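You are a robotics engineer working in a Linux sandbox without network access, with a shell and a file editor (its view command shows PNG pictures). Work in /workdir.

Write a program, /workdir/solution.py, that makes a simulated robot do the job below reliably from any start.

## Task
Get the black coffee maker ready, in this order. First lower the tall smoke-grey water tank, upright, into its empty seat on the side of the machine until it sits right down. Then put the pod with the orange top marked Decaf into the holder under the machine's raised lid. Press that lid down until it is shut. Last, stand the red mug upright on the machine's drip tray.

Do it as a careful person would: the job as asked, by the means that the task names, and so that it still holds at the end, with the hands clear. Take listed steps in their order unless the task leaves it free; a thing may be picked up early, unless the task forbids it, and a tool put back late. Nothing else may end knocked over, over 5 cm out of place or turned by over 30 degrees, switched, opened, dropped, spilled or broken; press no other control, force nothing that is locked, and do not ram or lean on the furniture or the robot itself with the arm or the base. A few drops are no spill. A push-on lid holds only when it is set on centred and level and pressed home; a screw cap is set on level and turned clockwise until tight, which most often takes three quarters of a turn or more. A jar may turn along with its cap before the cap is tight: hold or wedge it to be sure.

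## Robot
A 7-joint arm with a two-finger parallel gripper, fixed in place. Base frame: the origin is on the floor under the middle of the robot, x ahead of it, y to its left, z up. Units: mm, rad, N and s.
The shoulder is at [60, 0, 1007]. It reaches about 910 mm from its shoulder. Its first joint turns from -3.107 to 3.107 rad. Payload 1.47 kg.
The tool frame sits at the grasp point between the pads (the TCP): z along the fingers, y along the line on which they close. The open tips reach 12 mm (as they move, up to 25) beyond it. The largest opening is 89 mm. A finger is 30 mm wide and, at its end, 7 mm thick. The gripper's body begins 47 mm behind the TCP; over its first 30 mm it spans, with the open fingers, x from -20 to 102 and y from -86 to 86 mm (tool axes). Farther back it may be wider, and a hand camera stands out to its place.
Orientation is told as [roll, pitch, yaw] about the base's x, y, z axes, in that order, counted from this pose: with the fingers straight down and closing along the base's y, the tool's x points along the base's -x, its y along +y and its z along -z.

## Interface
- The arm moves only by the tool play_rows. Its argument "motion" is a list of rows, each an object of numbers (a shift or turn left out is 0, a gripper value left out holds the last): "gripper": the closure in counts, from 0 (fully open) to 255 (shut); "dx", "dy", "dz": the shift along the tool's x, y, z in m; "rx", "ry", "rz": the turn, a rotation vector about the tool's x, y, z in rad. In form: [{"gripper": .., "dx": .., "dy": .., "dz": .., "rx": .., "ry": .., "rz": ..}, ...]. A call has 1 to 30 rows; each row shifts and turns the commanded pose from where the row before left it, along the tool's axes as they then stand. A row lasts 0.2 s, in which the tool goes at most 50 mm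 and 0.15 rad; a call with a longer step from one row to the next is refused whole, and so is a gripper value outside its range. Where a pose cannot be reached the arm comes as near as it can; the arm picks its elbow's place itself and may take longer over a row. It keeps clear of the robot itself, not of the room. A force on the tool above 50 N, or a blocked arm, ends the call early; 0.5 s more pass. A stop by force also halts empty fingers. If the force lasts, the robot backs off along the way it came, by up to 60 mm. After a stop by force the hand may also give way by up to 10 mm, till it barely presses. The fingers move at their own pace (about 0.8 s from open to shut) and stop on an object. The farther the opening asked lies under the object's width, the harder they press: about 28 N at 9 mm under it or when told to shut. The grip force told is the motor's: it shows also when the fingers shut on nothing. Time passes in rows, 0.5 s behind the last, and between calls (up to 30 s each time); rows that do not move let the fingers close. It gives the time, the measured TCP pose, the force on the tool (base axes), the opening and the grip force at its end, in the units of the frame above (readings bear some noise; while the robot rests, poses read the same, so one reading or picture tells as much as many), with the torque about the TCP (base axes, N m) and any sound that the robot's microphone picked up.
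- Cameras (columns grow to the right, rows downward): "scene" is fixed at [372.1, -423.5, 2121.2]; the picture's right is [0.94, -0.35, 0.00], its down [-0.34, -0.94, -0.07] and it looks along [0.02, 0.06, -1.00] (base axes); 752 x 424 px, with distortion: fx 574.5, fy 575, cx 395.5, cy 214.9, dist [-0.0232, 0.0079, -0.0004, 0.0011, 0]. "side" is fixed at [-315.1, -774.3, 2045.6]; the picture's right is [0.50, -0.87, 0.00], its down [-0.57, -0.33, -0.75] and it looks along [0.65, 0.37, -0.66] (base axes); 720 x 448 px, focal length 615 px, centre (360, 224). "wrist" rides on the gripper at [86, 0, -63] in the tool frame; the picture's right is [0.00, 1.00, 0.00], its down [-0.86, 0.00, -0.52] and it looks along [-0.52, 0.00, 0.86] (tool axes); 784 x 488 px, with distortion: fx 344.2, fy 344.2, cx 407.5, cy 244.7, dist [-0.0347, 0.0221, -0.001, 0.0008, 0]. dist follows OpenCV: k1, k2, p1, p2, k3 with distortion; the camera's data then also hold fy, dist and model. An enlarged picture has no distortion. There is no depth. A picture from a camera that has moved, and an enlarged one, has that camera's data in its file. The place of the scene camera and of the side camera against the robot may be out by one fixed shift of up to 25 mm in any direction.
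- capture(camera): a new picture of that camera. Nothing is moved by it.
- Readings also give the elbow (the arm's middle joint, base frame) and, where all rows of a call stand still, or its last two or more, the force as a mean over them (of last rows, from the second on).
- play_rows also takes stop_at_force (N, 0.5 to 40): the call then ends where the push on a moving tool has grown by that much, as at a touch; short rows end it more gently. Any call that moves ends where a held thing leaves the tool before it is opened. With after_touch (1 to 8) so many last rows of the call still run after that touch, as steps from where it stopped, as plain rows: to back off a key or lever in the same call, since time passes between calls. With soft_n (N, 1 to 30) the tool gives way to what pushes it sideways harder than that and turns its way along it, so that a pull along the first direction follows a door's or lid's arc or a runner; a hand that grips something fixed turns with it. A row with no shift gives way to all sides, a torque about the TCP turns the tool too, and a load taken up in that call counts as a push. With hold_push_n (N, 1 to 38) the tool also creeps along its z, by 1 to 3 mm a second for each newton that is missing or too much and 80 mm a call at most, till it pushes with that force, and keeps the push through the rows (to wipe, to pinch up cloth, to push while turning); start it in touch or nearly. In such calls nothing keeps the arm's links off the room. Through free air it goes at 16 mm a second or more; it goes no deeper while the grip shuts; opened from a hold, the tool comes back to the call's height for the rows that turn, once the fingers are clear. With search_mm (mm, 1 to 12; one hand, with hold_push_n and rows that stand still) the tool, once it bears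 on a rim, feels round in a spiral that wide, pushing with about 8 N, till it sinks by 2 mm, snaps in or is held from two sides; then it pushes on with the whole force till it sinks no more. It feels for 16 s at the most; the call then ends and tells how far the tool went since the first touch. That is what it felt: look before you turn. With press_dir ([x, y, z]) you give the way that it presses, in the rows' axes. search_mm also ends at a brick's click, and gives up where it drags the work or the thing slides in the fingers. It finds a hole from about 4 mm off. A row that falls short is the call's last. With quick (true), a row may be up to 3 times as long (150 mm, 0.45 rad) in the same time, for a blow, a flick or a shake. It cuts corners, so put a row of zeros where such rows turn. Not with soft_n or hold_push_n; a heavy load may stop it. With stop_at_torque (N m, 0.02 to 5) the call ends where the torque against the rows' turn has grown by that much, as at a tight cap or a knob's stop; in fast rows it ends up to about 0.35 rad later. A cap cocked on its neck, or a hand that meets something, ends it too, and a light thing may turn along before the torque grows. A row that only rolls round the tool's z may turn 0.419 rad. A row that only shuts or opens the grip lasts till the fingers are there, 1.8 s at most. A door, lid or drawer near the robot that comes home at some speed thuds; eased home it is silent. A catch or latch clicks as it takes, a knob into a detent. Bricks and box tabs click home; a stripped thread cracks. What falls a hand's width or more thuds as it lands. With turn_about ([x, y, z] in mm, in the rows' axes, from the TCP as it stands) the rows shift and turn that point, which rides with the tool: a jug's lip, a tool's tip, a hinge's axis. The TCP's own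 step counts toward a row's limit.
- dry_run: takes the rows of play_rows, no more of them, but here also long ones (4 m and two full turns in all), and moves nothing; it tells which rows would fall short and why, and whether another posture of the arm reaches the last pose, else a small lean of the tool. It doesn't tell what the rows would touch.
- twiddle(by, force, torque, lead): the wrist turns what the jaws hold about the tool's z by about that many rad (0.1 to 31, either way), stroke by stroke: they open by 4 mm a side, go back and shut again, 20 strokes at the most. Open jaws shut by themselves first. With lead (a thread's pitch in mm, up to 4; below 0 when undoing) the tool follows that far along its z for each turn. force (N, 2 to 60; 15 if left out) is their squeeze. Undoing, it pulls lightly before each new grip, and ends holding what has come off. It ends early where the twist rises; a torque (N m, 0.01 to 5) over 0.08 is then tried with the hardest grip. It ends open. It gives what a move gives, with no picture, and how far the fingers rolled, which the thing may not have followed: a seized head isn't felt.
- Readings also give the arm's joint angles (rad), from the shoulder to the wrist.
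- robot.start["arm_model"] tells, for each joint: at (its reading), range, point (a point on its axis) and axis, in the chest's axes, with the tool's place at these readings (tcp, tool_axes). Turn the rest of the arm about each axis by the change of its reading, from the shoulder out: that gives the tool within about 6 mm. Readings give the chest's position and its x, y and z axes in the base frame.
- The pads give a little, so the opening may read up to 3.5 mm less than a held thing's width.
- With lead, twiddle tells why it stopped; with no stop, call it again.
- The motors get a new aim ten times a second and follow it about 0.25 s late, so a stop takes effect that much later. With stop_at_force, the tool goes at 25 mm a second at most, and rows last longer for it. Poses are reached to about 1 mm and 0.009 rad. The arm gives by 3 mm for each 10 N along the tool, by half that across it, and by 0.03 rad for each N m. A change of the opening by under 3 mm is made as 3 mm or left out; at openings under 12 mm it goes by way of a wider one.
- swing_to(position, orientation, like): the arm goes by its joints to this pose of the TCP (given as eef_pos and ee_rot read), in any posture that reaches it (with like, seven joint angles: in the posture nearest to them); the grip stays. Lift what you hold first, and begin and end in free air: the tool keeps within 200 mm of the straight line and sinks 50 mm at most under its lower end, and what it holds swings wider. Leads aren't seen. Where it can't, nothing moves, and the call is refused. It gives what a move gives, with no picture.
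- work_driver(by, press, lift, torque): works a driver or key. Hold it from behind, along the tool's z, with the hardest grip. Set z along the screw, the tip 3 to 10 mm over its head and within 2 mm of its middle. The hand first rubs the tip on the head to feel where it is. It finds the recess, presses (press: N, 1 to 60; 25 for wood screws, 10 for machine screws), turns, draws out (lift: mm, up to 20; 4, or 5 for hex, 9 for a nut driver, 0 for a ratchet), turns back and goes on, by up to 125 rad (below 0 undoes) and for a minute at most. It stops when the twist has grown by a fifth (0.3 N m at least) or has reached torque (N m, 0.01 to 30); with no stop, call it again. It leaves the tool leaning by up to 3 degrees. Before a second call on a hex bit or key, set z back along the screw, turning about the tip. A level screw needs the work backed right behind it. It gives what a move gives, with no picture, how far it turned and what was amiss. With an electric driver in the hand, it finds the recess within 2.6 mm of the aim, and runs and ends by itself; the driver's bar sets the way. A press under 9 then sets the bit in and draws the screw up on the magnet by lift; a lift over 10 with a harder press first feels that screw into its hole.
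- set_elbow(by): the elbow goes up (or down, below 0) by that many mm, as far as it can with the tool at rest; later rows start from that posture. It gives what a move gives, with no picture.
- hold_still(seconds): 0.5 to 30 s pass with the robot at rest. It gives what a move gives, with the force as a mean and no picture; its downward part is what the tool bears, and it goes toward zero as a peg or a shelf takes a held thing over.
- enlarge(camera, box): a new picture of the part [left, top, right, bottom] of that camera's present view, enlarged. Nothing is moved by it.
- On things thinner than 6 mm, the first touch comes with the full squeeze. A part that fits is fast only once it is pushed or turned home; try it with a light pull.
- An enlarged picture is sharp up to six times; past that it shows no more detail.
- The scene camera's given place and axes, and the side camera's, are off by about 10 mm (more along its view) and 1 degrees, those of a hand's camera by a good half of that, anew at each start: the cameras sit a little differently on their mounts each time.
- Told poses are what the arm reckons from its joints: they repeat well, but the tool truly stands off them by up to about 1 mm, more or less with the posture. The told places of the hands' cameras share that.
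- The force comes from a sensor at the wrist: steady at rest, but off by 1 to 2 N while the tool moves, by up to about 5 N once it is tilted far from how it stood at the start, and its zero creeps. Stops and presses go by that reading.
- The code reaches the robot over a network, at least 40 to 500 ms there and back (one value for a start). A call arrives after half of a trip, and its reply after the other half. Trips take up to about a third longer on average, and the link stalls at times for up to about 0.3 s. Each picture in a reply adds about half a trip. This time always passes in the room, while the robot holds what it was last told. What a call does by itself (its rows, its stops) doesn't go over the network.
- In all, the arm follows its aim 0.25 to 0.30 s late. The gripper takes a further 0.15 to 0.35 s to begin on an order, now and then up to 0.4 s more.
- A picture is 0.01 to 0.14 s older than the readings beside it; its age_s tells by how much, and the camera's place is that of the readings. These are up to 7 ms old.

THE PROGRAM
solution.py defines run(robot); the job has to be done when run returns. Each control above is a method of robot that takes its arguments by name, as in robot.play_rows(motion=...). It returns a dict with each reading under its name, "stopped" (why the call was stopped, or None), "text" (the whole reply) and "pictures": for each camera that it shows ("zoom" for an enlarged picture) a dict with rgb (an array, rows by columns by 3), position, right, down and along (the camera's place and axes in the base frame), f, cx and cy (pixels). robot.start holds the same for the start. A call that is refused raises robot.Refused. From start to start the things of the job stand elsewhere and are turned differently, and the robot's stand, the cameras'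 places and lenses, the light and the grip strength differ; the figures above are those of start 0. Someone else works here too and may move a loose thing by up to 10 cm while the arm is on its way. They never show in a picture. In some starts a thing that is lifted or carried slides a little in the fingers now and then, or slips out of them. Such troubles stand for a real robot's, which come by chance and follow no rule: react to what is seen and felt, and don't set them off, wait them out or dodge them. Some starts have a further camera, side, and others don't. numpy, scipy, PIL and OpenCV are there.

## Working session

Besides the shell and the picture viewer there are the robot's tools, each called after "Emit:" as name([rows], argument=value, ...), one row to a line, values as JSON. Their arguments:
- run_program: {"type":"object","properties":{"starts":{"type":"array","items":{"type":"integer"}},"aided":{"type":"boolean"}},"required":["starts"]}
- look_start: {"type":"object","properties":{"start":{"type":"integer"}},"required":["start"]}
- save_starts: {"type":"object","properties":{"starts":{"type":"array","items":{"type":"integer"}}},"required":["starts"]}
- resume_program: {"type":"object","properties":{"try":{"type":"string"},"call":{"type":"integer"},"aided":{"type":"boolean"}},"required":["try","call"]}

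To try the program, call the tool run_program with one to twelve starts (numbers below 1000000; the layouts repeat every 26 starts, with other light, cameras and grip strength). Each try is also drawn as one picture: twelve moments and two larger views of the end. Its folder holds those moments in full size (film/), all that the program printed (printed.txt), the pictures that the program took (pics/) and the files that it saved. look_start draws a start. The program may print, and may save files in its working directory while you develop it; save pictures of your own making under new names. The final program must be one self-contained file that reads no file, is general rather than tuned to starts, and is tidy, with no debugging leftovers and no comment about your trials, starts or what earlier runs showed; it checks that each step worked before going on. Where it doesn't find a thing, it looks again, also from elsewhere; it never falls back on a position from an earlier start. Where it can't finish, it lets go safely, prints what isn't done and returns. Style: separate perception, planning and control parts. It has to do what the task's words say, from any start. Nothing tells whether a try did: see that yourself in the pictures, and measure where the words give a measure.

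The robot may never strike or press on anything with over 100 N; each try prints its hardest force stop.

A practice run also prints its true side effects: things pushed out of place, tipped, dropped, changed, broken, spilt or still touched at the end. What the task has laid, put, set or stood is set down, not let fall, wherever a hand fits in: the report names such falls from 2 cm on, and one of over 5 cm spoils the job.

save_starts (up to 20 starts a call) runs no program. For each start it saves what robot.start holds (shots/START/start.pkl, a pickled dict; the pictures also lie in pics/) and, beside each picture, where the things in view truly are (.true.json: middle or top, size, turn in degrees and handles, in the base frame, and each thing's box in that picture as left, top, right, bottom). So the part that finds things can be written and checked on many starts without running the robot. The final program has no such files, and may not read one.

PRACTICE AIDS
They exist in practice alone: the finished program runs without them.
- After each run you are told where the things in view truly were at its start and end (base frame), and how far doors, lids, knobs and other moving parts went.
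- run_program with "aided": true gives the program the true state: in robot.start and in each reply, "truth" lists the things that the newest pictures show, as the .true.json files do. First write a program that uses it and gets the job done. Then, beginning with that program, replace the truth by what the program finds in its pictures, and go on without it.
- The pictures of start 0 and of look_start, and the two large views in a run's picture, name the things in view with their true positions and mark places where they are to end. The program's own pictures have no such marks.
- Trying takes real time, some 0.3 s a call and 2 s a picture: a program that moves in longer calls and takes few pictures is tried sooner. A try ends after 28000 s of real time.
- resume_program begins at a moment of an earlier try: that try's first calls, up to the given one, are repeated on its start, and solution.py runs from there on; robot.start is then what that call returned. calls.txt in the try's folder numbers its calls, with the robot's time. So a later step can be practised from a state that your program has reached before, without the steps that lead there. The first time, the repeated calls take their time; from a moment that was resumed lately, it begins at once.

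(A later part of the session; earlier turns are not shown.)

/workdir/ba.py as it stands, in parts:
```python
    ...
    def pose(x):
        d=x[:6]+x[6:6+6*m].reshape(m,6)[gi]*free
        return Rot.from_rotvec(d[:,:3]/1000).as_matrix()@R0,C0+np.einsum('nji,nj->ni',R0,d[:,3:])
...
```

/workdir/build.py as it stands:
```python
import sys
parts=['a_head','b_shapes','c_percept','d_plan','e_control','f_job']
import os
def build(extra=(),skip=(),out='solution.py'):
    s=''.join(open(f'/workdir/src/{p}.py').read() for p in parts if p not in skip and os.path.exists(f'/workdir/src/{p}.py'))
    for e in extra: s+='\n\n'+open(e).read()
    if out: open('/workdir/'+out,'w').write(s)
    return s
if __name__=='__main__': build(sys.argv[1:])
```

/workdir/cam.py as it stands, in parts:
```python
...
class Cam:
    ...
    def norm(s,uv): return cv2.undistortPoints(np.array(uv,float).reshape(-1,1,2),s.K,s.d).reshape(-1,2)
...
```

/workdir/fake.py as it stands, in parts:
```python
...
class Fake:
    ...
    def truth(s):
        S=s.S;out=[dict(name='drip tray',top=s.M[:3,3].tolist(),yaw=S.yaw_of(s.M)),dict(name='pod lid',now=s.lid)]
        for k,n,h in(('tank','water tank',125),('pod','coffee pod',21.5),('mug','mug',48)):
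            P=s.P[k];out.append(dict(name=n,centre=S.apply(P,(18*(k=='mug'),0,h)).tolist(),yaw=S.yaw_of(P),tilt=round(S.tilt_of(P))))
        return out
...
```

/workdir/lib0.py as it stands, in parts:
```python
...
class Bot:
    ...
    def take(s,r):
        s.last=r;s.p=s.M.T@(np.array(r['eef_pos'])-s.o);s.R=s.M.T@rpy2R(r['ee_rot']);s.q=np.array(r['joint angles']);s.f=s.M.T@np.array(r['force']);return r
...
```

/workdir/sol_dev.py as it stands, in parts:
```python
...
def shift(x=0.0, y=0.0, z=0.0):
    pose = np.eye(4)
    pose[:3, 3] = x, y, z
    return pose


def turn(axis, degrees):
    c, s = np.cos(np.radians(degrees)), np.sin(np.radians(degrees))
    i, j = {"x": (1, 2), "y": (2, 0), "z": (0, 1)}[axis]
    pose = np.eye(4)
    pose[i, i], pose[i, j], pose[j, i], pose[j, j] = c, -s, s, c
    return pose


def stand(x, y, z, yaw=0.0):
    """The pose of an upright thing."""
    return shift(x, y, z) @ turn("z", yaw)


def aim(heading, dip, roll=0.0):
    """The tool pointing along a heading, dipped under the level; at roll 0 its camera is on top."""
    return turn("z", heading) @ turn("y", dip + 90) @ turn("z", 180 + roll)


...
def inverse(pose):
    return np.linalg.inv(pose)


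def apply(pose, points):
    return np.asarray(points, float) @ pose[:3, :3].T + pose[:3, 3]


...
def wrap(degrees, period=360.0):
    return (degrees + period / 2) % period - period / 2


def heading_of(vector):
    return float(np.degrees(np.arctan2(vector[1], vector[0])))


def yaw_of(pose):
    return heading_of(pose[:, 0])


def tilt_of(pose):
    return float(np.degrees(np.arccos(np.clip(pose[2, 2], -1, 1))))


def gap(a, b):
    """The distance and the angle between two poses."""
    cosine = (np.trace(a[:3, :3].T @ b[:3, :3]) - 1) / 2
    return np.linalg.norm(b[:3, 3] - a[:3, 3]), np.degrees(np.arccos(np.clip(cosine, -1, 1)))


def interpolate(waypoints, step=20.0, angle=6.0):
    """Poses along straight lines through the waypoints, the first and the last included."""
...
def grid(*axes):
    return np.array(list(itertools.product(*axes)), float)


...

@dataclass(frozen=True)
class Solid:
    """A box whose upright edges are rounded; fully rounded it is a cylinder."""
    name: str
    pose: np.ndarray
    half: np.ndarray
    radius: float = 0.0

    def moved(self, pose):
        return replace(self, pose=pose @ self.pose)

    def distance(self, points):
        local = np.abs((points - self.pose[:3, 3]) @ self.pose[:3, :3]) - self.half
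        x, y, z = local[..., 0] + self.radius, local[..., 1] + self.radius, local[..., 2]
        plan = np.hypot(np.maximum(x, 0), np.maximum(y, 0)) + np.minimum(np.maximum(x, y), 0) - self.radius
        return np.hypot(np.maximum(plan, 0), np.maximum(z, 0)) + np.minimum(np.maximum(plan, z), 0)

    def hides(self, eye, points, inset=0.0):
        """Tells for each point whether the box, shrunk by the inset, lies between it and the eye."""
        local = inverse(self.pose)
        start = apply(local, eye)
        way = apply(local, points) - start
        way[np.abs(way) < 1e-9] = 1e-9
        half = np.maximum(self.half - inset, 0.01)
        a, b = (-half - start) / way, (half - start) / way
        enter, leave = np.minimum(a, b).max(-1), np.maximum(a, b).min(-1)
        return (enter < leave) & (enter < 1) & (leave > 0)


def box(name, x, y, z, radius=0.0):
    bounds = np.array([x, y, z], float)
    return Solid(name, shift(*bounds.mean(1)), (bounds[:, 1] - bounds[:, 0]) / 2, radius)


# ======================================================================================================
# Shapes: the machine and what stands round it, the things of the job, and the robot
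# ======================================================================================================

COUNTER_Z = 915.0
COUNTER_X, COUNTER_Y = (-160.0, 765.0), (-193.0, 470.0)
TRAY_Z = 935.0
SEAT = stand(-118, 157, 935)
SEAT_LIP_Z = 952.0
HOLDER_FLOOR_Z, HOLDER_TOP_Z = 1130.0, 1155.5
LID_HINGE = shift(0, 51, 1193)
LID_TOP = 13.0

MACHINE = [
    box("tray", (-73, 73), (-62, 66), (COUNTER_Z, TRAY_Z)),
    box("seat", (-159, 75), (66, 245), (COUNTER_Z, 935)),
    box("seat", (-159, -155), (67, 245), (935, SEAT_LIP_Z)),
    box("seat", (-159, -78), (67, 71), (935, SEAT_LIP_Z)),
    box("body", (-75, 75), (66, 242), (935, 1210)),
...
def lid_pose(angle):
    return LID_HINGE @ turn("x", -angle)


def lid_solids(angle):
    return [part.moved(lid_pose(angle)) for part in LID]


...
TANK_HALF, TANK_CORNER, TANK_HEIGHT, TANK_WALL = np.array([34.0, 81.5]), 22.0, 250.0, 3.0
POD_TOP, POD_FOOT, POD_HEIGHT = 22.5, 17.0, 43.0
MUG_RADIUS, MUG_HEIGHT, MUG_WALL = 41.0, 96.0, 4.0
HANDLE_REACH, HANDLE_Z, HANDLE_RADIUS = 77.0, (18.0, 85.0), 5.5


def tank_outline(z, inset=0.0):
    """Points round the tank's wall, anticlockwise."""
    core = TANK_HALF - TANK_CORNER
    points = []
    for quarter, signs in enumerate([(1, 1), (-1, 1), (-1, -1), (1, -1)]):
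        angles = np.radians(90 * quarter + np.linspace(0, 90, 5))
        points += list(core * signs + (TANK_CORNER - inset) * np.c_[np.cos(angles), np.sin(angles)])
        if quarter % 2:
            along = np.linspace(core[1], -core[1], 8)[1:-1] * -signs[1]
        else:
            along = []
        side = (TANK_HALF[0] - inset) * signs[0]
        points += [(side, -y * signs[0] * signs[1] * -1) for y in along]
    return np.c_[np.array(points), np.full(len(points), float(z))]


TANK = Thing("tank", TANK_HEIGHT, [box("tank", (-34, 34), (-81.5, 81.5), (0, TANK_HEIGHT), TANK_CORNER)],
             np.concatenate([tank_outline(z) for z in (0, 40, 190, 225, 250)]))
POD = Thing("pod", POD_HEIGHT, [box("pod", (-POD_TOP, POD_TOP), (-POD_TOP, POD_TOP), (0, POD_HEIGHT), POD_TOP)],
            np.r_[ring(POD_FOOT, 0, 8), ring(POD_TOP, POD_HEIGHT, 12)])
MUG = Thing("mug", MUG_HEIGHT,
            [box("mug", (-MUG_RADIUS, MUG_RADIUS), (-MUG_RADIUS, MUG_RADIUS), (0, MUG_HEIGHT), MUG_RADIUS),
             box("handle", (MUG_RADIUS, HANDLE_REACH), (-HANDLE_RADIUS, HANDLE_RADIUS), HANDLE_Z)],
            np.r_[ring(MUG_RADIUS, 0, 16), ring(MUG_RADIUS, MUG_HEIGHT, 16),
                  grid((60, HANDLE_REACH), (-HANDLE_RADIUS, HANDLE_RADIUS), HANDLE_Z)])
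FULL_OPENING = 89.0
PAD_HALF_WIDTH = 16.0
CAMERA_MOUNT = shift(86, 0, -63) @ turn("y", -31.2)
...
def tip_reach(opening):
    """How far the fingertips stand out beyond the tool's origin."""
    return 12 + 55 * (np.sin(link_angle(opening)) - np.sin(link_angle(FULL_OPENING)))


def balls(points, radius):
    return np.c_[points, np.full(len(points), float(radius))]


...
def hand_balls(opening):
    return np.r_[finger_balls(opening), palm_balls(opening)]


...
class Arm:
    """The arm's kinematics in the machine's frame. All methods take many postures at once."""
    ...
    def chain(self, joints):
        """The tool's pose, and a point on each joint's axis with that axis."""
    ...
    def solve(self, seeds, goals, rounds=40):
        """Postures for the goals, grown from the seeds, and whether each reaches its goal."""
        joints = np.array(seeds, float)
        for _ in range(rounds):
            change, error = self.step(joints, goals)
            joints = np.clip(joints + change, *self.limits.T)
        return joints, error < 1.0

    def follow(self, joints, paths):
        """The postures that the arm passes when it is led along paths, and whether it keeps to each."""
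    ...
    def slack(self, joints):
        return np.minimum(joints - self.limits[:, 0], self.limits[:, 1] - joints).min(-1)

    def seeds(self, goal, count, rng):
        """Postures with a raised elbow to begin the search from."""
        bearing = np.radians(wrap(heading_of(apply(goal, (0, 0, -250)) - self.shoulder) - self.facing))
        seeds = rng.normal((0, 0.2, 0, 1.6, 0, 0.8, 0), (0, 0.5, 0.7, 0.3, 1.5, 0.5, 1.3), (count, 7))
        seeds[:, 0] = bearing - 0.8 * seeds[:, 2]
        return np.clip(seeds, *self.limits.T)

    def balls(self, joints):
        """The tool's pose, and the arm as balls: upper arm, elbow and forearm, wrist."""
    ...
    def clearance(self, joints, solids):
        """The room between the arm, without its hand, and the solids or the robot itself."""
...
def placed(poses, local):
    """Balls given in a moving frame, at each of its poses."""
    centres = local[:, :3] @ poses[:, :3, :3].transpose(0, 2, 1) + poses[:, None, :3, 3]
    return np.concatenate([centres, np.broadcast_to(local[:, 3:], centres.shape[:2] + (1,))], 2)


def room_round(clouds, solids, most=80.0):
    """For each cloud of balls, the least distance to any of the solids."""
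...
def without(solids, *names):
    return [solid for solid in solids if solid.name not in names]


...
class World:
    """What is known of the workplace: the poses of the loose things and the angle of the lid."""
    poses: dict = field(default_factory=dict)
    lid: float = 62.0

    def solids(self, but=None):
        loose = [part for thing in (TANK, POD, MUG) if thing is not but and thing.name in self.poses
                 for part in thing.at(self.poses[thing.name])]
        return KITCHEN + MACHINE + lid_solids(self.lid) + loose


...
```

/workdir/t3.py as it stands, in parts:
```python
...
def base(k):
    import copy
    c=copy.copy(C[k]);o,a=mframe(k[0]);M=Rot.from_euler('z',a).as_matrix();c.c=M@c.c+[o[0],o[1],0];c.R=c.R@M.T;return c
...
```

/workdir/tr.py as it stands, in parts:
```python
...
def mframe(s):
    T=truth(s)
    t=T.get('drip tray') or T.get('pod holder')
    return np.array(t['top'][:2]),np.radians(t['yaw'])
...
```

View /workdir/v/a.png

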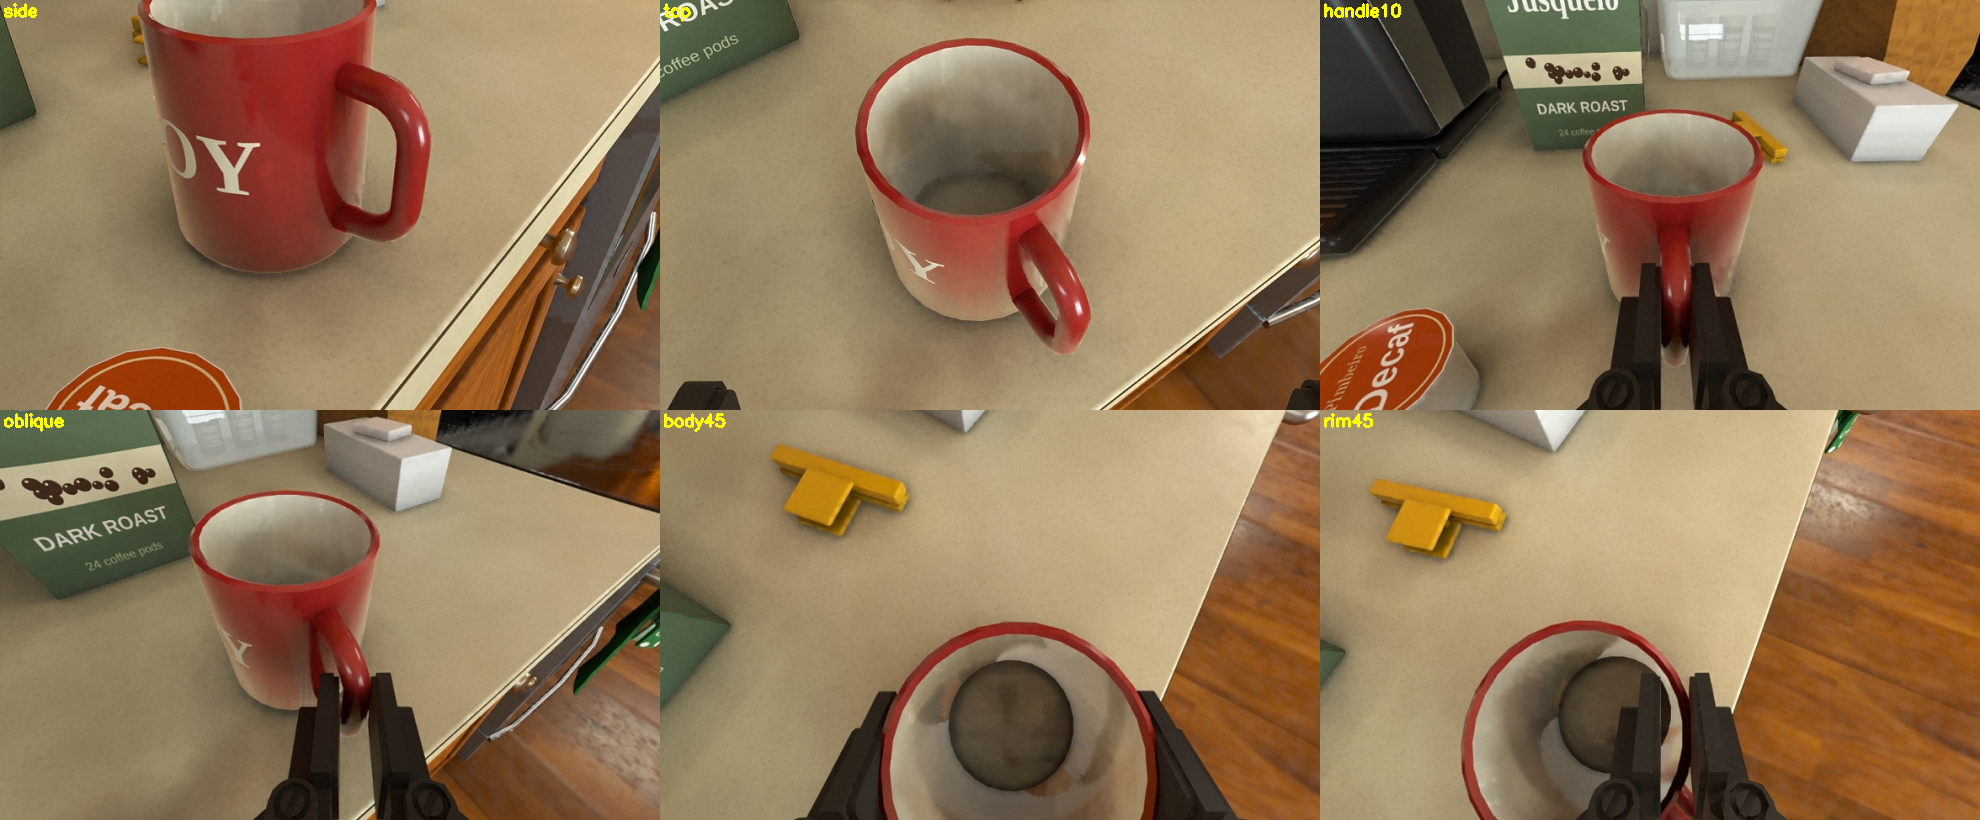

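View /workdir/v/b.png

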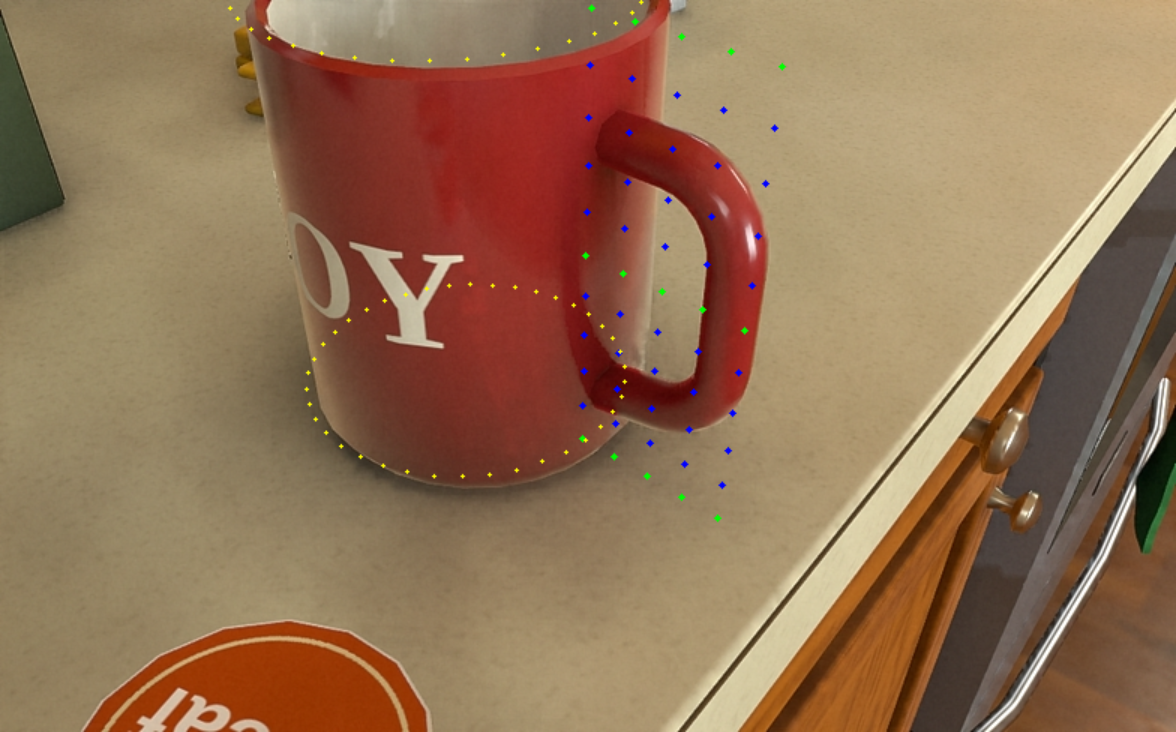

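```bash
cd /workdir
python3 - <<'E'
s=open('src/a_head.py').read()
s=s.replace('''@dataclass(frozen=True)
class Solid:''','''def outline(half, radius, step, z=0.0):
    """Points round a level rectangle with rounded corners, and the outward normals there."""
    core = np.subtract(half, radius)
    count = int(radius * np.pi / 2 / step) + 1
    corner = [(*core, (i + 0.5) / count * np.pi / 2) for i in range(count)]
    side = [(core[0], y, 0) for y in np.arange(step / 2, core[1], step)]
    end = [(x, core[1], np.pi / 2) for x in np.arange(step / 2, core[0], step)]
    x, y, angle = np.transpose(side + corner + end)
    normals = np.c_[np.cos(angle), np.sin(angle), 0 * x]
    points = np.c_[x, y, 0 * x + z] + radius * normals
    mirrors = grid((1, -1), (1, -1), (1,))[:, None]
    return (points * mirrors).reshape(-1, 3), (normals * mirrors).reshape(-1, 3)


@dataclass(frozen=True)
class Solid:''')
s=s.replace('''def tilt_of(pose):''','''def dip_of(vector):
    return float(np.degrees(np.arctan2(-vector[2], np.hypot(vector[0], vector[1]))))


def tilt_of(pose):''')
open('src/a_head.py','w').write(s)
s=open('src/b_shapes.py').read()
a=s.index('def tank_outline');b=s.index('TANK = Thing')
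s=s[:a].rstrip()+'\n\n'+s[b:]
s=s.replace("np.concatenate([tank_outline(z) for z in (0, 40, 190, 225, 250)])","np.concatenate([outline(TANK_HALF, TANK_CORNER, 12, z)[0] for z in (0, 40, 190, 225, 250)])")
s=s.replace("77.0, (18.0, 85.0), 5.5","77.0, (14.0, 82.0), 5.5")
open('src/b_shapes.py','w').write(s)

s=open('src/d_plan.py').read()
a=s.index('@dataclass(frozen=True)\nclass Grasp')
s=s[:a]
s=s.replace('''    def seeds(self, goal''','''    def sure(self, joints):
        """Tells for each posture whether a swing can be trusted to end in it: elbow high, wrist bent."""
        elbow = self.chain(joints)[1][:, 3]
        return (elbow[:, 2] > self.shoulder[2] + 185) & (np.abs(joints[:, 5]) > 0.45) & (self.slack(joints) > 0.05)

    def seeds(self, goal''')
s+='''@dataclass(frozen=True)
class Grasp:
    """A way to take a thing: the tool's pose and its way out in the thing's frame, and the openings."""
    kind: str
    tool: np.ndarray
    way_out: list
    opening: float
    width: float
    cost: float = 0.0

    def approach(self, pose):
        """Waypoints from free air to the grip, for the thing at this pose."""
        return [pose @ shift(*offset) @ self.tool for offset in self.way_out[::-1]] + [pose @ self.tool]


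@dataclass
class Transfer:
    """A thing is taken, led through the poses of a route and let go at the last one."""
    thing: Thing
    grasp: Grasp
    route: list
    cost: float = 0.0
    final: bool = True
    joints: np.ndarray = None

    def path(self):
        return np.concatenate([interpolate(self.grasp.approach(self.route[0])),
                               interpolate(self.route) @ self.grasp.tool,
                               interpolate(self.grasp.approach(self.route[-1])[::-1])])


def shortfall(room, wanted):
    """The cost of having less room than wanted."""
    return np.maximum(0, 1 - room / wanted) ** 2 * 10


def backwards(heading, *steps):
    """Offsets against a heading, each given as how far back and how far up."""
    return [apply(turn("z", heading), (-back, 0, up)) for back, up in steps]


def raised(pose, z):
    return shift(z=z - pose[2, 3]) @ pose


def gripping(point, heading, dip, width, overlap, roll=0.0):
    """The tool's pose with the shut fingertips reaching past a point by the overlap."""
    return shift(*point) @ aim(heading, dip, roll) @ shift(z=overlap - tip_reach(width))


def finger_drop(dip, overlap):
    """How far the lowest corner of such fingers lies under that point."""
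    return overlap * np.sin(np.radians(dip)) + PAD_HALF_WIDTH * np.cos(np.radians(dip))


def tank_grasps(final):
    """Pinches of a long wall over the tank's middle. In the seat only the outer wall has room for a finger."""
    point = (-TANK_HALF[0] + TANK_WALL / 2, 0, TANK_HEIGHT - 12)
    for heading, dip in [(90, 40)] if final else itertools.product((90, -90), (40, 55, 70, 85)):
        yield Grasp("wall", gripping(point, heading, dip, TANK_WALL, 12),
                    backwards(heading, (0, 40), (30, 75), (90, 100)), 36, TANK_WALL, abs(dip - 55) / 30)


def pod_grasps(final):
    """Grips across the pod's top; for the holder, with flat fingers that stay above it."""
    width = 2 * POD_TOP
    for heading, dip in itertools.product(range(0, 360, 15), (12, 15, 18) if final else (18, 30, 45, 65, 85)):
        height = 28 + finger_drop(dip, 11) if final else POD_HEIGHT - 2
        way_out = [(10, 12), (70, 45), (130, 65)] if dip < 40 else [(5, 30), (25, 75), (50, 130)]
        yield Grasp("top", gripping((0, 0, height), heading, dip, width, 11), backwards(heading, *way_out),
                    68, width, abs(dip - (15 if final else 45)) / 20)


def mug_grasps(final):
    """Grips round the body or of the handle; a grip round the brim, over the handle, only shifts the mug."""
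    width = 2 * MUG_RADIUS
    for heading, dip, height in itertools.product(range(-60, 61, 15), (8, 14), (55, 68)):
        yield Grasp("body", gripping((0, 0, height), heading, dip, width, 9),
                    backwards(heading, (58, 8), (95, 25), (140, 55)), FULL_OPENING, width, (heading / 60) ** 2)
    for dip in (10, 20, 30):
        yield Grasp("handle", gripping((HANDLE_REACH - 12, 0, 62), 180, dip, 2 * HANDLE_RADIUS, 12),
                    backwards(180, (35, 10), (75, 35), (120, 60)), 50, 2 * HANDLE_RADIUS, 0.5)
    for heading, dip in [] if final else itertools.product(range(0, 360, 15), (12, 25, 45, 65)):
        over_handle = dip < 40 or abs(wrap(heading - 90, 180)) < 40
        height = (HANDLE_Z[1] + 3 if over_handle else 68) + finger_drop(dip, 12)
        way_out = [(25, 25), (70, 50), (130, 70)] if dip < 40 else [(10, 40), (40, 70), (80, 110)]
        yield Grasp("brim", gripping((0, 0, height), heading, dip, width, 12), backwards(heading, *way_out),
                    FULL_OPENING, width, 1 + 1.5 * over_handle + abs(dip - 45) / 30)


def lid_push(angle, heading, dip, reach, above=0.0):
    """The tool's pose with shut fingers on the lid, their lower edge this far out from the hinge."""
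    tip = tip_reach(0)
    heights = np.arange(0, 70, 0.5)
    poses = np.tile(aim(heading, dip) @ shift(PAD_HALF_WIDTH, 0, -tip), (len(heights), 1, 1))
    poses[:, :3, 3] += apply(lid_pose(angle), grid((-10,), (-reach,), heights))
    fingers = grid((-PAD_HALF_WIDTH, -8, 0, PAD_HALF_WIDTH), (-7, 0, 7), np.linspace(tip - 45, tip, 16))
    first_clear = np.argmax(room_round(placed(poses, balls(fingers, 0)), lid_solids(angle)) > 0)
    return shift(*lid_pose(angle)[:3, 2] * above) @ poses[first_clear]


class Planner:
    """Chooses grasps, routes and postures that keep the hand, its load and the arm clear."""

    LEAST_ROOM = 3.0
    SEEDS = 14

    def __init__(self, arm, world):
        self.arm, self.world = arm, world
        self.rng = np.random.default_rng(0)

    # Postures

    def postures_for(self, paths, solids, now):
        """For each path the cost of following it and the best posture to begin it in, or None."""
        longest = max(len(path) for path in paths)
        padded = np.array([np.r_[path, np.repeat(path[-1:], longest - len(path), 0)] for path in paths])
        owner = np.repeat(np.arange(len(paths)), self.SEEDS)
        seeds = np.concatenate([np.r_[[now], self.arm.seeds(path[0], self.SEEDS - 1, self.rng)] for path in paths])
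        begin, reached = self.arm.solve(seeds, padded[owner, 0])
        reached[reached] = self.arm.clearance(begin[reached], solids) > 8
        best = [(np.inf, None)] * len(paths)
        if reached.any():
            owner = owner[reached]
            postures, kept = self.arm.follow(begin[reached], padded[owner])
            for index, joints in zip(owner[kept], postures[kept]):
                cost = self.posture_cost(joints[:len(paths[index])], solids, now)
                if cost < best[index][0]:
                    best[index] = (cost, joints[0])
        return best

    def posture_cost(self, joints, solids, now):
        room = self.arm.clearance(joints, solids).min()
        if room < 8:
            return np.inf
        steps = np.abs(np.diff(joints, axis=0, prepend=joints[:1]))
        return (shortfall(room, 45) + 0.3 * shortfall(self.arm.slack(joints).min(), 0.35) + 6 * steps.max()
                + 0.1 * steps.sum() + 0.3 * np.linalg.norm(joints[0] - now) + 6 * (not self.arm.sure(joints[:1])[0]))

    def can_follow(self, now, path, but=None):
        """Tells whether the arm, led along this path from its present posture, keeps to it and stays clear."""
        postures, kept = self.arm.follow(now[None], path[None])
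        return kept[0] and self.arm.clearance(postures[0], self.world.solids(but)).min() > 5

    def room(self, joints, opening):
        """The room for the arm and the empty hand in each posture."""
        solids = self.world.solids()
        hand = room_round(placed(self.arm.tool(joints), hand_balls(opening)), solids)
        return np.minimum(hand, self.arm.clearance(joints, solids)) - self.world.doubt

    def way(self, now, goal, opening):
        """Postures through which the empty arm can swing in straight lines, or None."""
        ends = np.array([now, goal])
        at_ends = self.room(ends, opening)

        def clear(a, b):
            joints = np.linspace(a, b, int(np.abs(b - a).max() / 0.04) + 2)
            from_ends = np.abs(joints[:, None] - ends).max(2)
            wanted = np.minimum(35, (np.minimum(at_ends - 2, 10) + 100 * from_ends).min(1))
            return (self.room(joints, opening) > wanted).all()

        if clear(now, goal):
            return [goal]
        ahead, behind = [[now]], [[goal]]
        for spread in (0.2, 0.35, 0.5, 0.7, 0.9, 0.9, 1.2, 1.2):
            vias = now + self.rng.uniform(0, 1, (300, 1)) * (goal - now) + self.rng.normal(0, spread, (300, 7))
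            vias = np.clip(vias, *(self.arm.limits + (0.15, -0.15)).T)
            vias = vias[self.arm.sure(vias) & (self.arm.tool(vias)[:, 2, 3] < 1650)]
            vias = vias[self.room(vias, opening) > 45]
            for via in sorted(vias, key=lambda v: np.linalg.norm(v - ends, axis=1).sum())[:30]:
                joined = []
                for tree in (ahead, behind):
                    nearest = min(tree, key=lambda branch: np.linalg.norm(branch[-1] - via))
                    for branch in [tree[0]] + [nearest] * (nearest is not tree[0]):
                        if clear(branch[-1], via):
                            joined.append(branch + [via])
                            tree.append(joined[-1])
                            break
                if len(joined) == 2:
                    return joined[0][1:] + joined[1][-2::-1]
        return None

    def hops(self, a, b):
        """Splits a swing into parts in which the tool neither strays far from a straight line nor sinks."""
        joints = np.linspace(a, b, 13)
        tips = self.arm.tool(joints)[:, :3, 3]
        strays = np.linalg.norm(tips - np.linspace(tips[0], tips[-1], len(tips)), axis=1).max()
        sinks = min(tips[0, 2], tips[-1, 2]) - tips[:, 2].min()
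        if strays < 110 and sinks < 25 and np.abs(b - a).max() < 1.6:
            return [b]
        middle = joints[3 + np.argmax(self.arm.sure(joints[3:10]) * 10 - np.abs(np.arange(7) - 3))]
        return self.hops(a, middle) + self.hops(middle, b)

    def within_reach(self, tool):
        return np.linalg.norm(apply(tool, (0, 0, -247)) - self.arm.shoulder) < 715

    # Views

    def view(self, target, heading, dip, distance, now, shun=()):
        """A posture from which the hand's camera sees the target from about this side, or None."""
        solids = self.world.solids()
        blinds = [solid for solid in solids if solid.distance(np.array(target, float)) > 15]
        rated = []
        for sideways, steeper, farther in grid(range(-60, 61, 15), range(-30, 21, 10), (0.85, 1, 1.2, 1.4)):
            eye = shift(*target) @ aim(heading + sideways, dip + steeper) @ shift(z=-distance * farther)
            tool = eye @ turn("y", -6) @ inverse(CAMERA_MOUNT)
            if self.within_reach(tool) and all(np.linalg.norm(eye[:3, 3] - place) > 100 for place in shun):
                rated.append((abs(sideways) / 10 + abs(steeper) / 8 + abs(farther - 1) * 8, eye[:3, 3], tool))
        clear = ((cost, tool) for cost, eye, tool in sorted(rated, key=lambda entry: entry[0])
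                 if room_round(placed(tool[None], hand_balls(FULL_OPENING)), solids, 200)[0] > 45 + self.world.doubt
                 and not any(solid.hides(eye, [target])[0] for solid in blinds))
        while some := list(itertools.islice(clear, 16)):
            found = self.postures_for([tool[None] for _, tool in some], solids, now)
            found = [(cost + extra, joints) for (cost, _), (extra, joints) in zip(some, found)
                     if joints is not None and self.room(joints[None], FULL_OPENING)[0] > 20]
            if found:
                return min(found, key=lambda entry: entry[0])[1]
        return None

    # The lid

    def lid_stroke(self, reach, now):
        """The posture to begin in, the tool's poses from there down to the lid's catch, and the way out."""
        angles = np.linspace(min(self.world.lid + 8, LID_WIDEST), 3, int(self.world.lid / 5) + 2)
        strokes = []
        for heading, dip in itertools.product((30, 45, 60, 75, 90, 105), (25, 35, 45)):
            arc = [lid_push(angle, heading, dip, reach) for angle in angles]
            come, go = backwards(heading, (100, 45), (0, 25)), backwards(heading, (10, 25), (90, 60))
            down, out = [shift(*offset) @ arc[0] for offset in come] + arc, [shift(*offset) @ arc[-1] for offset in go]
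            strokes.append((abs(heading - 80) / 30 + abs(dip - 40) / 15, down, out))
        found = self.postures_for([interpolate(down + out) for _, down, out in strokes],
                                  without(self.world.solids(), "lid"), now)
        (_, down, out), (_, joints) = min(zip(strokes, found), key=lambda pair: pair[0][0] + pair[1][0])
        return joints, down, out

    # Transfers

    def transfer(self, thing, now):
        """A transfer to the thing's place or, failing that, to a spot on the counter where it is easier to take."""
        options = {"tank": self.tank_options, "pod": self.pod_options, "mug": self.mug_options}[thing.name]
        direct = self.best(options(), now)
        if direct and direct.cost < 16:
            return direct
        aside = self.best(self.aside_options(thing), now)
        return aside if aside and not (direct and direct.cost < aside.cost + 8) else direct

    def hand_room(self, thing, grasp, pose):
        """The room for the open hand on its way to the thing at this pose."""
        path = interpolate(grasp.approach(pose), step=15)
        return room_round(placed(path, hand_balls(grasp.opening)), self.world.solids(but=thing)).min()

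    def carry_room(self, transfer):
        """The room for the closed hand and for its load between lifting off and setting down."""
        solids = self.world.solids(but=transfer.thing)
        poses = interpolate(transfer.route[1:-1])
        hand = room_round(placed(poses @ transfer.grasp.tool, hand_balls(transfer.grasp.width)), solids)
        load = room_round(placed(poses, balls(transfer.thing.skin, 0)), without(solids, "counter"))
        return min(hand.min(), load.min() + 3)

    def usable(self, thing, grasps, pose):
        """The grasps for which there is room at this pose, each with its cost."""
        rated = [(grasp, self.hand_room(thing, grasp, pose)) for grasp in grasps
                 if self.within_reach(pose @ grasp.tool)]
        rated = [(grasp, grasp.cost + shortfall(room, 15)) for grasp, room in rated if room > self.LEAST_ROOM]
        if not rated:
            return []
        paths = [(pose @ grasp.tool)[None] for grasp, _ in rated]
        postures = self.postures_for(paths, self.world.solids(but=thing), self.arm.limits.mean(1))
        return [(grasp, cost + 0.3 * extra) for (grasp, cost), (extra, joints) in zip(rated, postures)
                if joints is not None]

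    def best(self, options, now, batch=24, batches=4):
        """The cheapest of these transfers that can be done, or None."""
        def roomy():
            for option in sorted(options, key=lambda option: option.cost):
                if not self.within_reach(option.route[-1] @ option.grasp.tool):
                    continue
                room = self.hand_room(option.thing, option.grasp, option.route[-1])
                if room > self.LEAST_ROOM and (room := min(room, self.carry_room(option))) > self.LEAST_ROOM:
                    yield replace(option, cost=option.cost + shortfall(room, 15))

        candidates = roomy()
        for _ in range(batches):
            some = list(itertools.islice(candidates, batch))
            if not some:
                break
            postures = self.postures_for([option.path() for option in some], self.world.solids(but=some[0].thing), now)
            done = [replace(option, cost=option.cost + cost, joints=joints)
                    for option, (cost, joints) in zip(some, postures) if joints is not None]
            if done:
                return min(done, key=lambda option: option.cost)
        return None

    @staticmethod
    def ways_over_counter(start, end, lifts):
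        """Routes from a thing's pose to an upright one, straight or round by the front, each with its cost."""
        for lift in lifts:
            z = max(COUNTER_Z + lift, start[2, 3] + 7)
            first, last = raised(start, z), raised(end, z)
            yield [start, first, last], lift / 40
            for y in (-125, -150):
                out, back = shift(y=y - first[1, 3]) @ first, shift(y=y - last[1, 3]) @ last
                turned = shift(*(back - out)[:3, 3]) @ out
                yield [start, first, out, back, last], lift / 40 + 0.6 + (-125 - y) / 40
                yield [start, first, turned, back, last], lift / 40 + 0.8 + (-125 - y) / 40

    def tank_options(self):
        """Low over the counter into line with the seat, then up over the seat's lip and in from the front."""
        lane, over = SEAT[0, 3] - 4, SEAT_LIP_Z + 9
        for flip in (0, 180):
            start = self.world.poses["tank"] @ turn("z", flip)
            for grasp, cost in self.usable(TANK, tank_grasps(True), start):
                lined_up = stand(lane, np.clip(start[1, 3], -100, SEAT[1, 3]), COUNTER_Z)
                for route, extra in self.ways_over_counter(start, lined_up, (10, 46, 54, 106)):
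                    z = max(over, route[-1][2, 3])
                    route += [stand(lane, y, z) for y in (-28, SEAT[1, 3]) if y > lined_up[1, 3]]
                    route += [raised(SEAT, over), SEAT]
                    yield Transfer(TANK, grasp, route, cost + extra + abs(yaw_of(start)) / 90)

    def pod_options(self):
        """To the front of the machine, up before the holder, and in under the lid."""
        start = self.world.poses["pod"]
        over = HOLDER_TOP_Z + 9
        for grasp, cost in self.usable(POD, pod_grasps(True), start):
            for heading in (60, 75, 90):
                yaw = heading - heading_of(grasp.tool[:, 2])
                front = stand(*backwards(heading, (115, over))[0], yaw)
                for route, extra in self.ways_over_counter(start, front, (25, 115)):
                    route += [front, stand(0, -4, over, yaw), stand(0, 0, HOLDER_FLOOR_Z, yaw)]
                    extra += abs(wrap(yaw - yaw_of(start))) / 90 + (90 - heading) / 30
                    yield Transfer(POD, grasp, route, cost + extra)

    def mug_options(self):
        """Low to the front of the tray, up over its edge, and in under the head."""
        start = self.world.poses["mug"]
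        over = TRAY_Z + 7
        for grasp, cost in self.usable(MUG, mug_grasps(True), start):
            for heading, y in itertools.product((45, 60, 75, 90, 105), (-4, -11)):
                yaw = heading - heading_of(grasp.tool[:, 2])
                goal = stand(0, y, TRAY_Z, yaw)
                if room_round(placed(goal[None], balls(MUG.skin, 0)), without(MACHINE, "tray"))[0] < 8:
                    continue
                for route, extra in self.ways_over_counter(start, stand(0, -135, 0, yaw), (10, 27)):
                    route += [stand(0, -125, over, yaw), raised(goal, over), goal]
                    yield Transfer(MUG, grasp, route, cost + extra + abs(wrap(yaw - yaw_of(start))) / 90 - y / 10)

    def aside_options(self, thing):
        """To a free spot at the counter's front, turned so that the grasp for the thing's place is handy."""
        grasps, spots, lifts = {
            "tank": (tank_grasps, grid((-116,), (-85,), (0, 180)), (10, 54, 106)),
            "pod": (pod_grasps, grid((20, 90, 160, 230), (-140,), range(0, 360, 30)), (12, 115)),
            "mug": (mug_grasps, grid((100, 170, 240), (-120,), (-125, -110, -95, 25, 40, 55, 70, 85, 100, 115)), (8,)),
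        }[thing.name]
        others = without(self.world.solids(but=thing), "counter")
        goals = np.array([stand(x, y, COUNTER_Z, yaw) for x, y, yaw in spots])
        rooms = room_round(placed(goals, balls(thing.skin, 0)), others)
        for flip in (0, 180) if thing is TANK else (0,):
            start = self.world.poses[thing.name] @ turn("z", flip)
            for grasp, cost in self.usable(thing, grasps(False), start):
                for goal, room in zip(goals, rooms):
                    across = abs(wrap(heading_of((goal @ grasp.tool)[:, 2]) - 70))
                    distance, degrees = gap(start, goal)
                    if room < (5 if thing is TANK else 30) or across > 75 or distance < 20 and degrees < 20:
                        continue
                    for route, extra in self.ways_over_counter(start, goal, lifts):
                        extra += across / 60 + degrees / 90 + distance / 300 + shortfall(room, 60) / 5
                        yield Transfer(thing, grasp, route + [goal], cost + extra, final=False)


'''
s=s.replace('''    lid: float = 62.0
''','''    lid: float = LID_WIDEST
    doubt: float = 0.0
''').replace('the poses of the loose things and the angle of the lid."""','the loose things\' poses, the lid\'s angle, and how far all may be off."""')
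open('src/d_plan.py','w').write(s)
s=open('src/b_shapes.py').read()
s=s.replace("LID_TOP = 13.0","LID_TOP, LID_WIDEST = 13.0, 75.0")
open('src/b_shapes.py','w').write(s)
E
cat > t4.py <<'E'
import build,time,sys
build.build(out='sol_dev.py')
from sol_dev import *
from tr import *
np.set_printoptions(precision=2,suppress=True,linewidth=200)
def setup(s):
    st=start(s);T=truth(s);o,a=mframe(s);base=inverse(stand(*o,0,np.degrees(a)))
    w=World(lid=62.)
    P=lambda n:base@stand(*T[n]['centre'][:2],915,T[n]['yaw'])
    w.poses=dict(tank=P('water tank'),pod=P('coffee pod'),mug=P('mug')@shift(-18))
    return st,Planner(Arm(st,base),w)
def whole(pl,q):
    out=[];ok=True
    for th in (TANK,POD,MUG):
      for k in range(3):
        t=time.time();b=pl.transfer(th,q)
        if b is None: out.append(f'{th.name} NONE');ok=False;break
        w=pl.way(q,b.joints,b.grasp.opening);g=b.route[0]@b.grasp.tool
        out.append(f'{"" if b.final else "*"}{b.grasp.kind} c{b.cost:.0f} h{heading_of(g[:,2]):.0f} d{dip_of(g[:,2]):.0f} w{w and len(w)}{"" if pl.arm.sure(b.joints[None])[0] else "?"} {time.time()-t:.0f}s')
        q=pl.arm.follow(b.joints[None],b.path()[None])[0][0,-1];pl.world.poses[th.name]=b.route[-1]
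        if b.final: break
      else: ok=False
      if th is TANK: pl.world.poses['tank']=SEAT
      if th is POD:
        del pl.world.poses['pod'];j,down,o=pl.lid_stroke(98,q)
        if j is None: out.append('lid NONE');ok=False
        else:
            w=pl.way(q,j,0);out.append(f'lid h{heading_of(down[0][:,2]):.0f} d{dip_of(down[0][:,2]):.0f} w{w and len(w)}{"" if pl.arm.sure(j[None])[0] else "?"}');q=pl.arm.follow(j[None],interpolate(down+o)[None])[0][0,-1]
        pl.world.lid=0
    return ok,' | '.join(out)
if __name__=='__main__':
  for s in eval(sys.argv[1]):
    st,pl=setup(s);print(s,whole(pl,np.array(st['joint angles']))[1],flush=True)
E
python3 t4.py "range(26)"
```

```text
0 wall c8 h90 d40 w5 1s | top c13 h81 d18 w2 1s | lid h75 d35 w1 | handle c5 h45 d20 w1 1s
1 wall c8 h90 d40 w1 1s | top c9 h104 d18 w3 3s | lid h90 d35 w1 | body c6 h75 d8 w2 1s
2 wall c9 h90 d40 w1 1s | top c8 h82 d18 w2 3s | lid h75 d35 w1 | mug NONE
3 wall c9 h90 d40 w1 1s | top c9 h36 d18 w2 2s | lid h75 d35 w1 | body c14 h79 d8 w2? 1s
4 wall c7 h90 d40 w1 1s | top c8 h79 d18 w3 2s | lid h75 d35 w1 | mug NONE
5 wall c7 h90 d40 w1 1s | top c8 h79 d18 w4 2s | lid h75 d35 w1 | *body c5 h44 d14 w2 3s | body c13 h85 d8 w1? 1s
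6 *wall c8 h1 d55 w1 1s | wall c7 h90 d40 w1 1s | top c9 h48 d18 w4 1s | lid h75 d35 w1 | body c5 h52 d8 w1 1s
7 wall c8 h90 d40 w3 1s | top c8 h88 d18 w3 2s | lid h75 d35 w1 | body c5 h79 d8 w1 1s
8 wall c8 h90 d40 w1 0s | top c9 h87 d18 w5 2s | lid h75 d35 w1 | handle c4 h62 d30 w1 1s
9 wall c14 h90 d40 w2 1s | top c9 h109 d18 w2 3s | lid h90 d35 w1 | handle c5 h80 d30 w2 1s
10 wall c8 h90 d40 w1 1s | top c8 h83 d18 w4 2s | lid h75 d35 w1 | body c6 h46 d8 w2 2s
11 wall c8 h90 d40 w3 1s | top c8 h90 d18 w3 2s | lid h75 d35 w1 | *brim c4 h63 d45 w2 1s | handle c4 h85 d30 w1 1s
12 wall c8 h90 d40 w1 1s | top c8 h80 d18 w3 2s | lid h75 d25 w1 | body c15 h80 d8 w1? 1s
13 wall c8 h90 d40 w1 1s | top c9 h82 d18 w3 2s | lid h75 d35 w1 | body c6 h67 d8 w2 2s
14 wall c8 h90 d40 w1 1s | top c9 h95 d18 w4 2s | lid h75 d35 w1 | body c6 h105 d8 w2 1s
15 wall c7 h90 d40 w1 1s | top c11 h64 d18 w3 1s | lid h75 d35 w1 | *brim c10 h85 d25 w1 1s | body c5 h55 d8 w1 1s
16 wall c8 h90 d40 w3 1s | top c8 h88 d18 w2 2s | lid h75 d35 w1 | handle c6 h85 d30 w1 1s
17 wall c14 h-8 d40 w1 0s | *top c5 h41 d65 w4 2s | top c9 h75 d18 w1 1s | lid h75 d45 w1 | *brim c5 h-1 d65 w2 1s | handle c4 h55 d30 w1 1s
18 wall c16 h-6 d40 w2 1s | top c9 h76 d18 w4 2s | lid h75 d35 w1 | body c6 h82 d8 w2 2s
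19 wall c7 h90 d40 w1 1s | top c8 h70 d18 w3 2s | lid h75 d35 w1 | *brim c11 h14 d12 w1 1s | handle c5 h55 d30 w3 1s
20 wall c8 h90 d40 w3 1s | top c8 h89 d18 w3 2s | lid h75 d35 w1 | handle c6 h58 d30 w1 1s
21 wall c8 h90 d40 w1 1s | top c9 h83 d18 w4 2s | lid h75 d35 w1 | body c14 h100 d8 w2? 1s
22 wall c7 h90 d40 w1 1s | top c8 h77 d18 w3 2s | lid h75 d35 w1 | body c7 h69 d8 w2 2s
23 wall c9 h90 d40 w1 1s | top c14 h39 d15 w3 2s | lid h75 d35 w1 | *brim c9 h43 d12 w2 1s | *brim c6 h40 d45 w1 1s | handle c12 h85 d10 w4? 1s
24 wall c8 h90 d40 w1 0s | top c9 h83 d18 w3 2s | lid h75 d35 w1 | body c6 h60 d8 w2 2s
25 wall c8 h90 d40 w1 1s | top c8 h91 d18 w2 2s | lid h75 d35 w1 | *brim c5 h66 d45 w2 1s | handle c4 h85 d30 w1 1s
```

```bash
cd /workdir; cat > t5.py <<'E'
from t4 import *
for s in (2,4):
    st,pl=setup(s);w=pl.world;w.poses['tank']=SEAT;del w.poses['pod'];w.lid=0;P=w.poses['mug'];print(P[:3,3],pl.arm.shoulder)
    for g in mug_grasps(False):
        T=P@g.tool
        if pl.within_reach(T): 
            r=pl.hand_room(MUG,g,P);c=pl.postures_for([T[None]],w.solids(MUG),pl.arm.limits.mean(1))[0] if r>3 else (np.inf,None)
            if r>3 and (c[1] is not None or g.kind=='brim'):print(g.kind,'h%.0f d%.0f r%.0f c%.1f'%(heading_of(T[:,2]),dip_of(T[:,2]),r,c[0]),c[1])
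    o=list(pl.aside_options(MUG));print(len(o))
    for x in sorted(o,key=lambda x:x.cost)[:6]: print(x.grasp.kind,x.route[-1][:2,3],round(yaw_of(x.route[-1])),pl.within_reach(x.route[-1]@x.grasp.tool),pl.hand_room(MUG,x.grasp,x.route[-1]),pl.carry_room(x),pl.postures_for([x.path()],w.solids(MUG),pl.arm.limits.mean(1))[0][0])
E
python3 t5.py
```

```text
[240.13  13.85 915.  ] [-537.33 -357.58 1007.  ]
brim h60 d12 r25 c6.7 [ 0.63  1.36  1.3   0.98 -0.07  0.29 -1.22]
brim h60 d25 r24 c6.9 [ 0.85  1.12  0.72  0.79  0.35  0.53 -1.15]
60
brim [ 240. -120.] -125 False 80.0 24.87427181374207 inf
brim [ 170. -120.] -125 False 80.0 24.87427181374207 inf
brim [ 240. -120.] -125 False 67.32176540424928 26.499629716403263 inf
brim [ 240. -120.] -110 False 80.0 24.87427181374207 inf
brim [ 170. -120.] -125 False 67.32176540424928 26.499629716403263 inf
brim [ 170. -120.] -110 False 80.0 24.87427181374207 inf
[ 418.61 -141.74  915.  ] [-469.8 -365.1 1007.1]
handle h-12 d10 r22 c8.3 [ 0.96  1.38 -1.31  1.2  -0.11  0.02  1.41]
handle h-12 d30 r19 c12.5 [ 0.79  1.13 -0.88  1.03  0.12  0.33  0.78]
brim h-12 d12 r65 cinf None
brim h3 d12 r65 cinf None
brim h3 d25 r80 cinf None
brim h18 d12 r65 cinf None
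brim h18 d25 r80 cinf None
brim h33 d12 r65 cinf None
60
handle [ 240. -120.] -110 True 44.552999032506705 30.34162698119337 inf
handle [ 240. -120.] -125 True 44.552999032506705 30.34162698119337 inf
handle [ 170. -120.] -110 True 44.552999032506705 30.34162698119337 inf
handle [ 170. -120.] -125 True 44.552999032506705 30.34162698119337 inf
handle [ 240. -120.] -95 True 44.552999032506705 30.34162698119337 inf
handle [ 240. -120.] -110 True 44.552999032506705 30.34162698119337 inf
```

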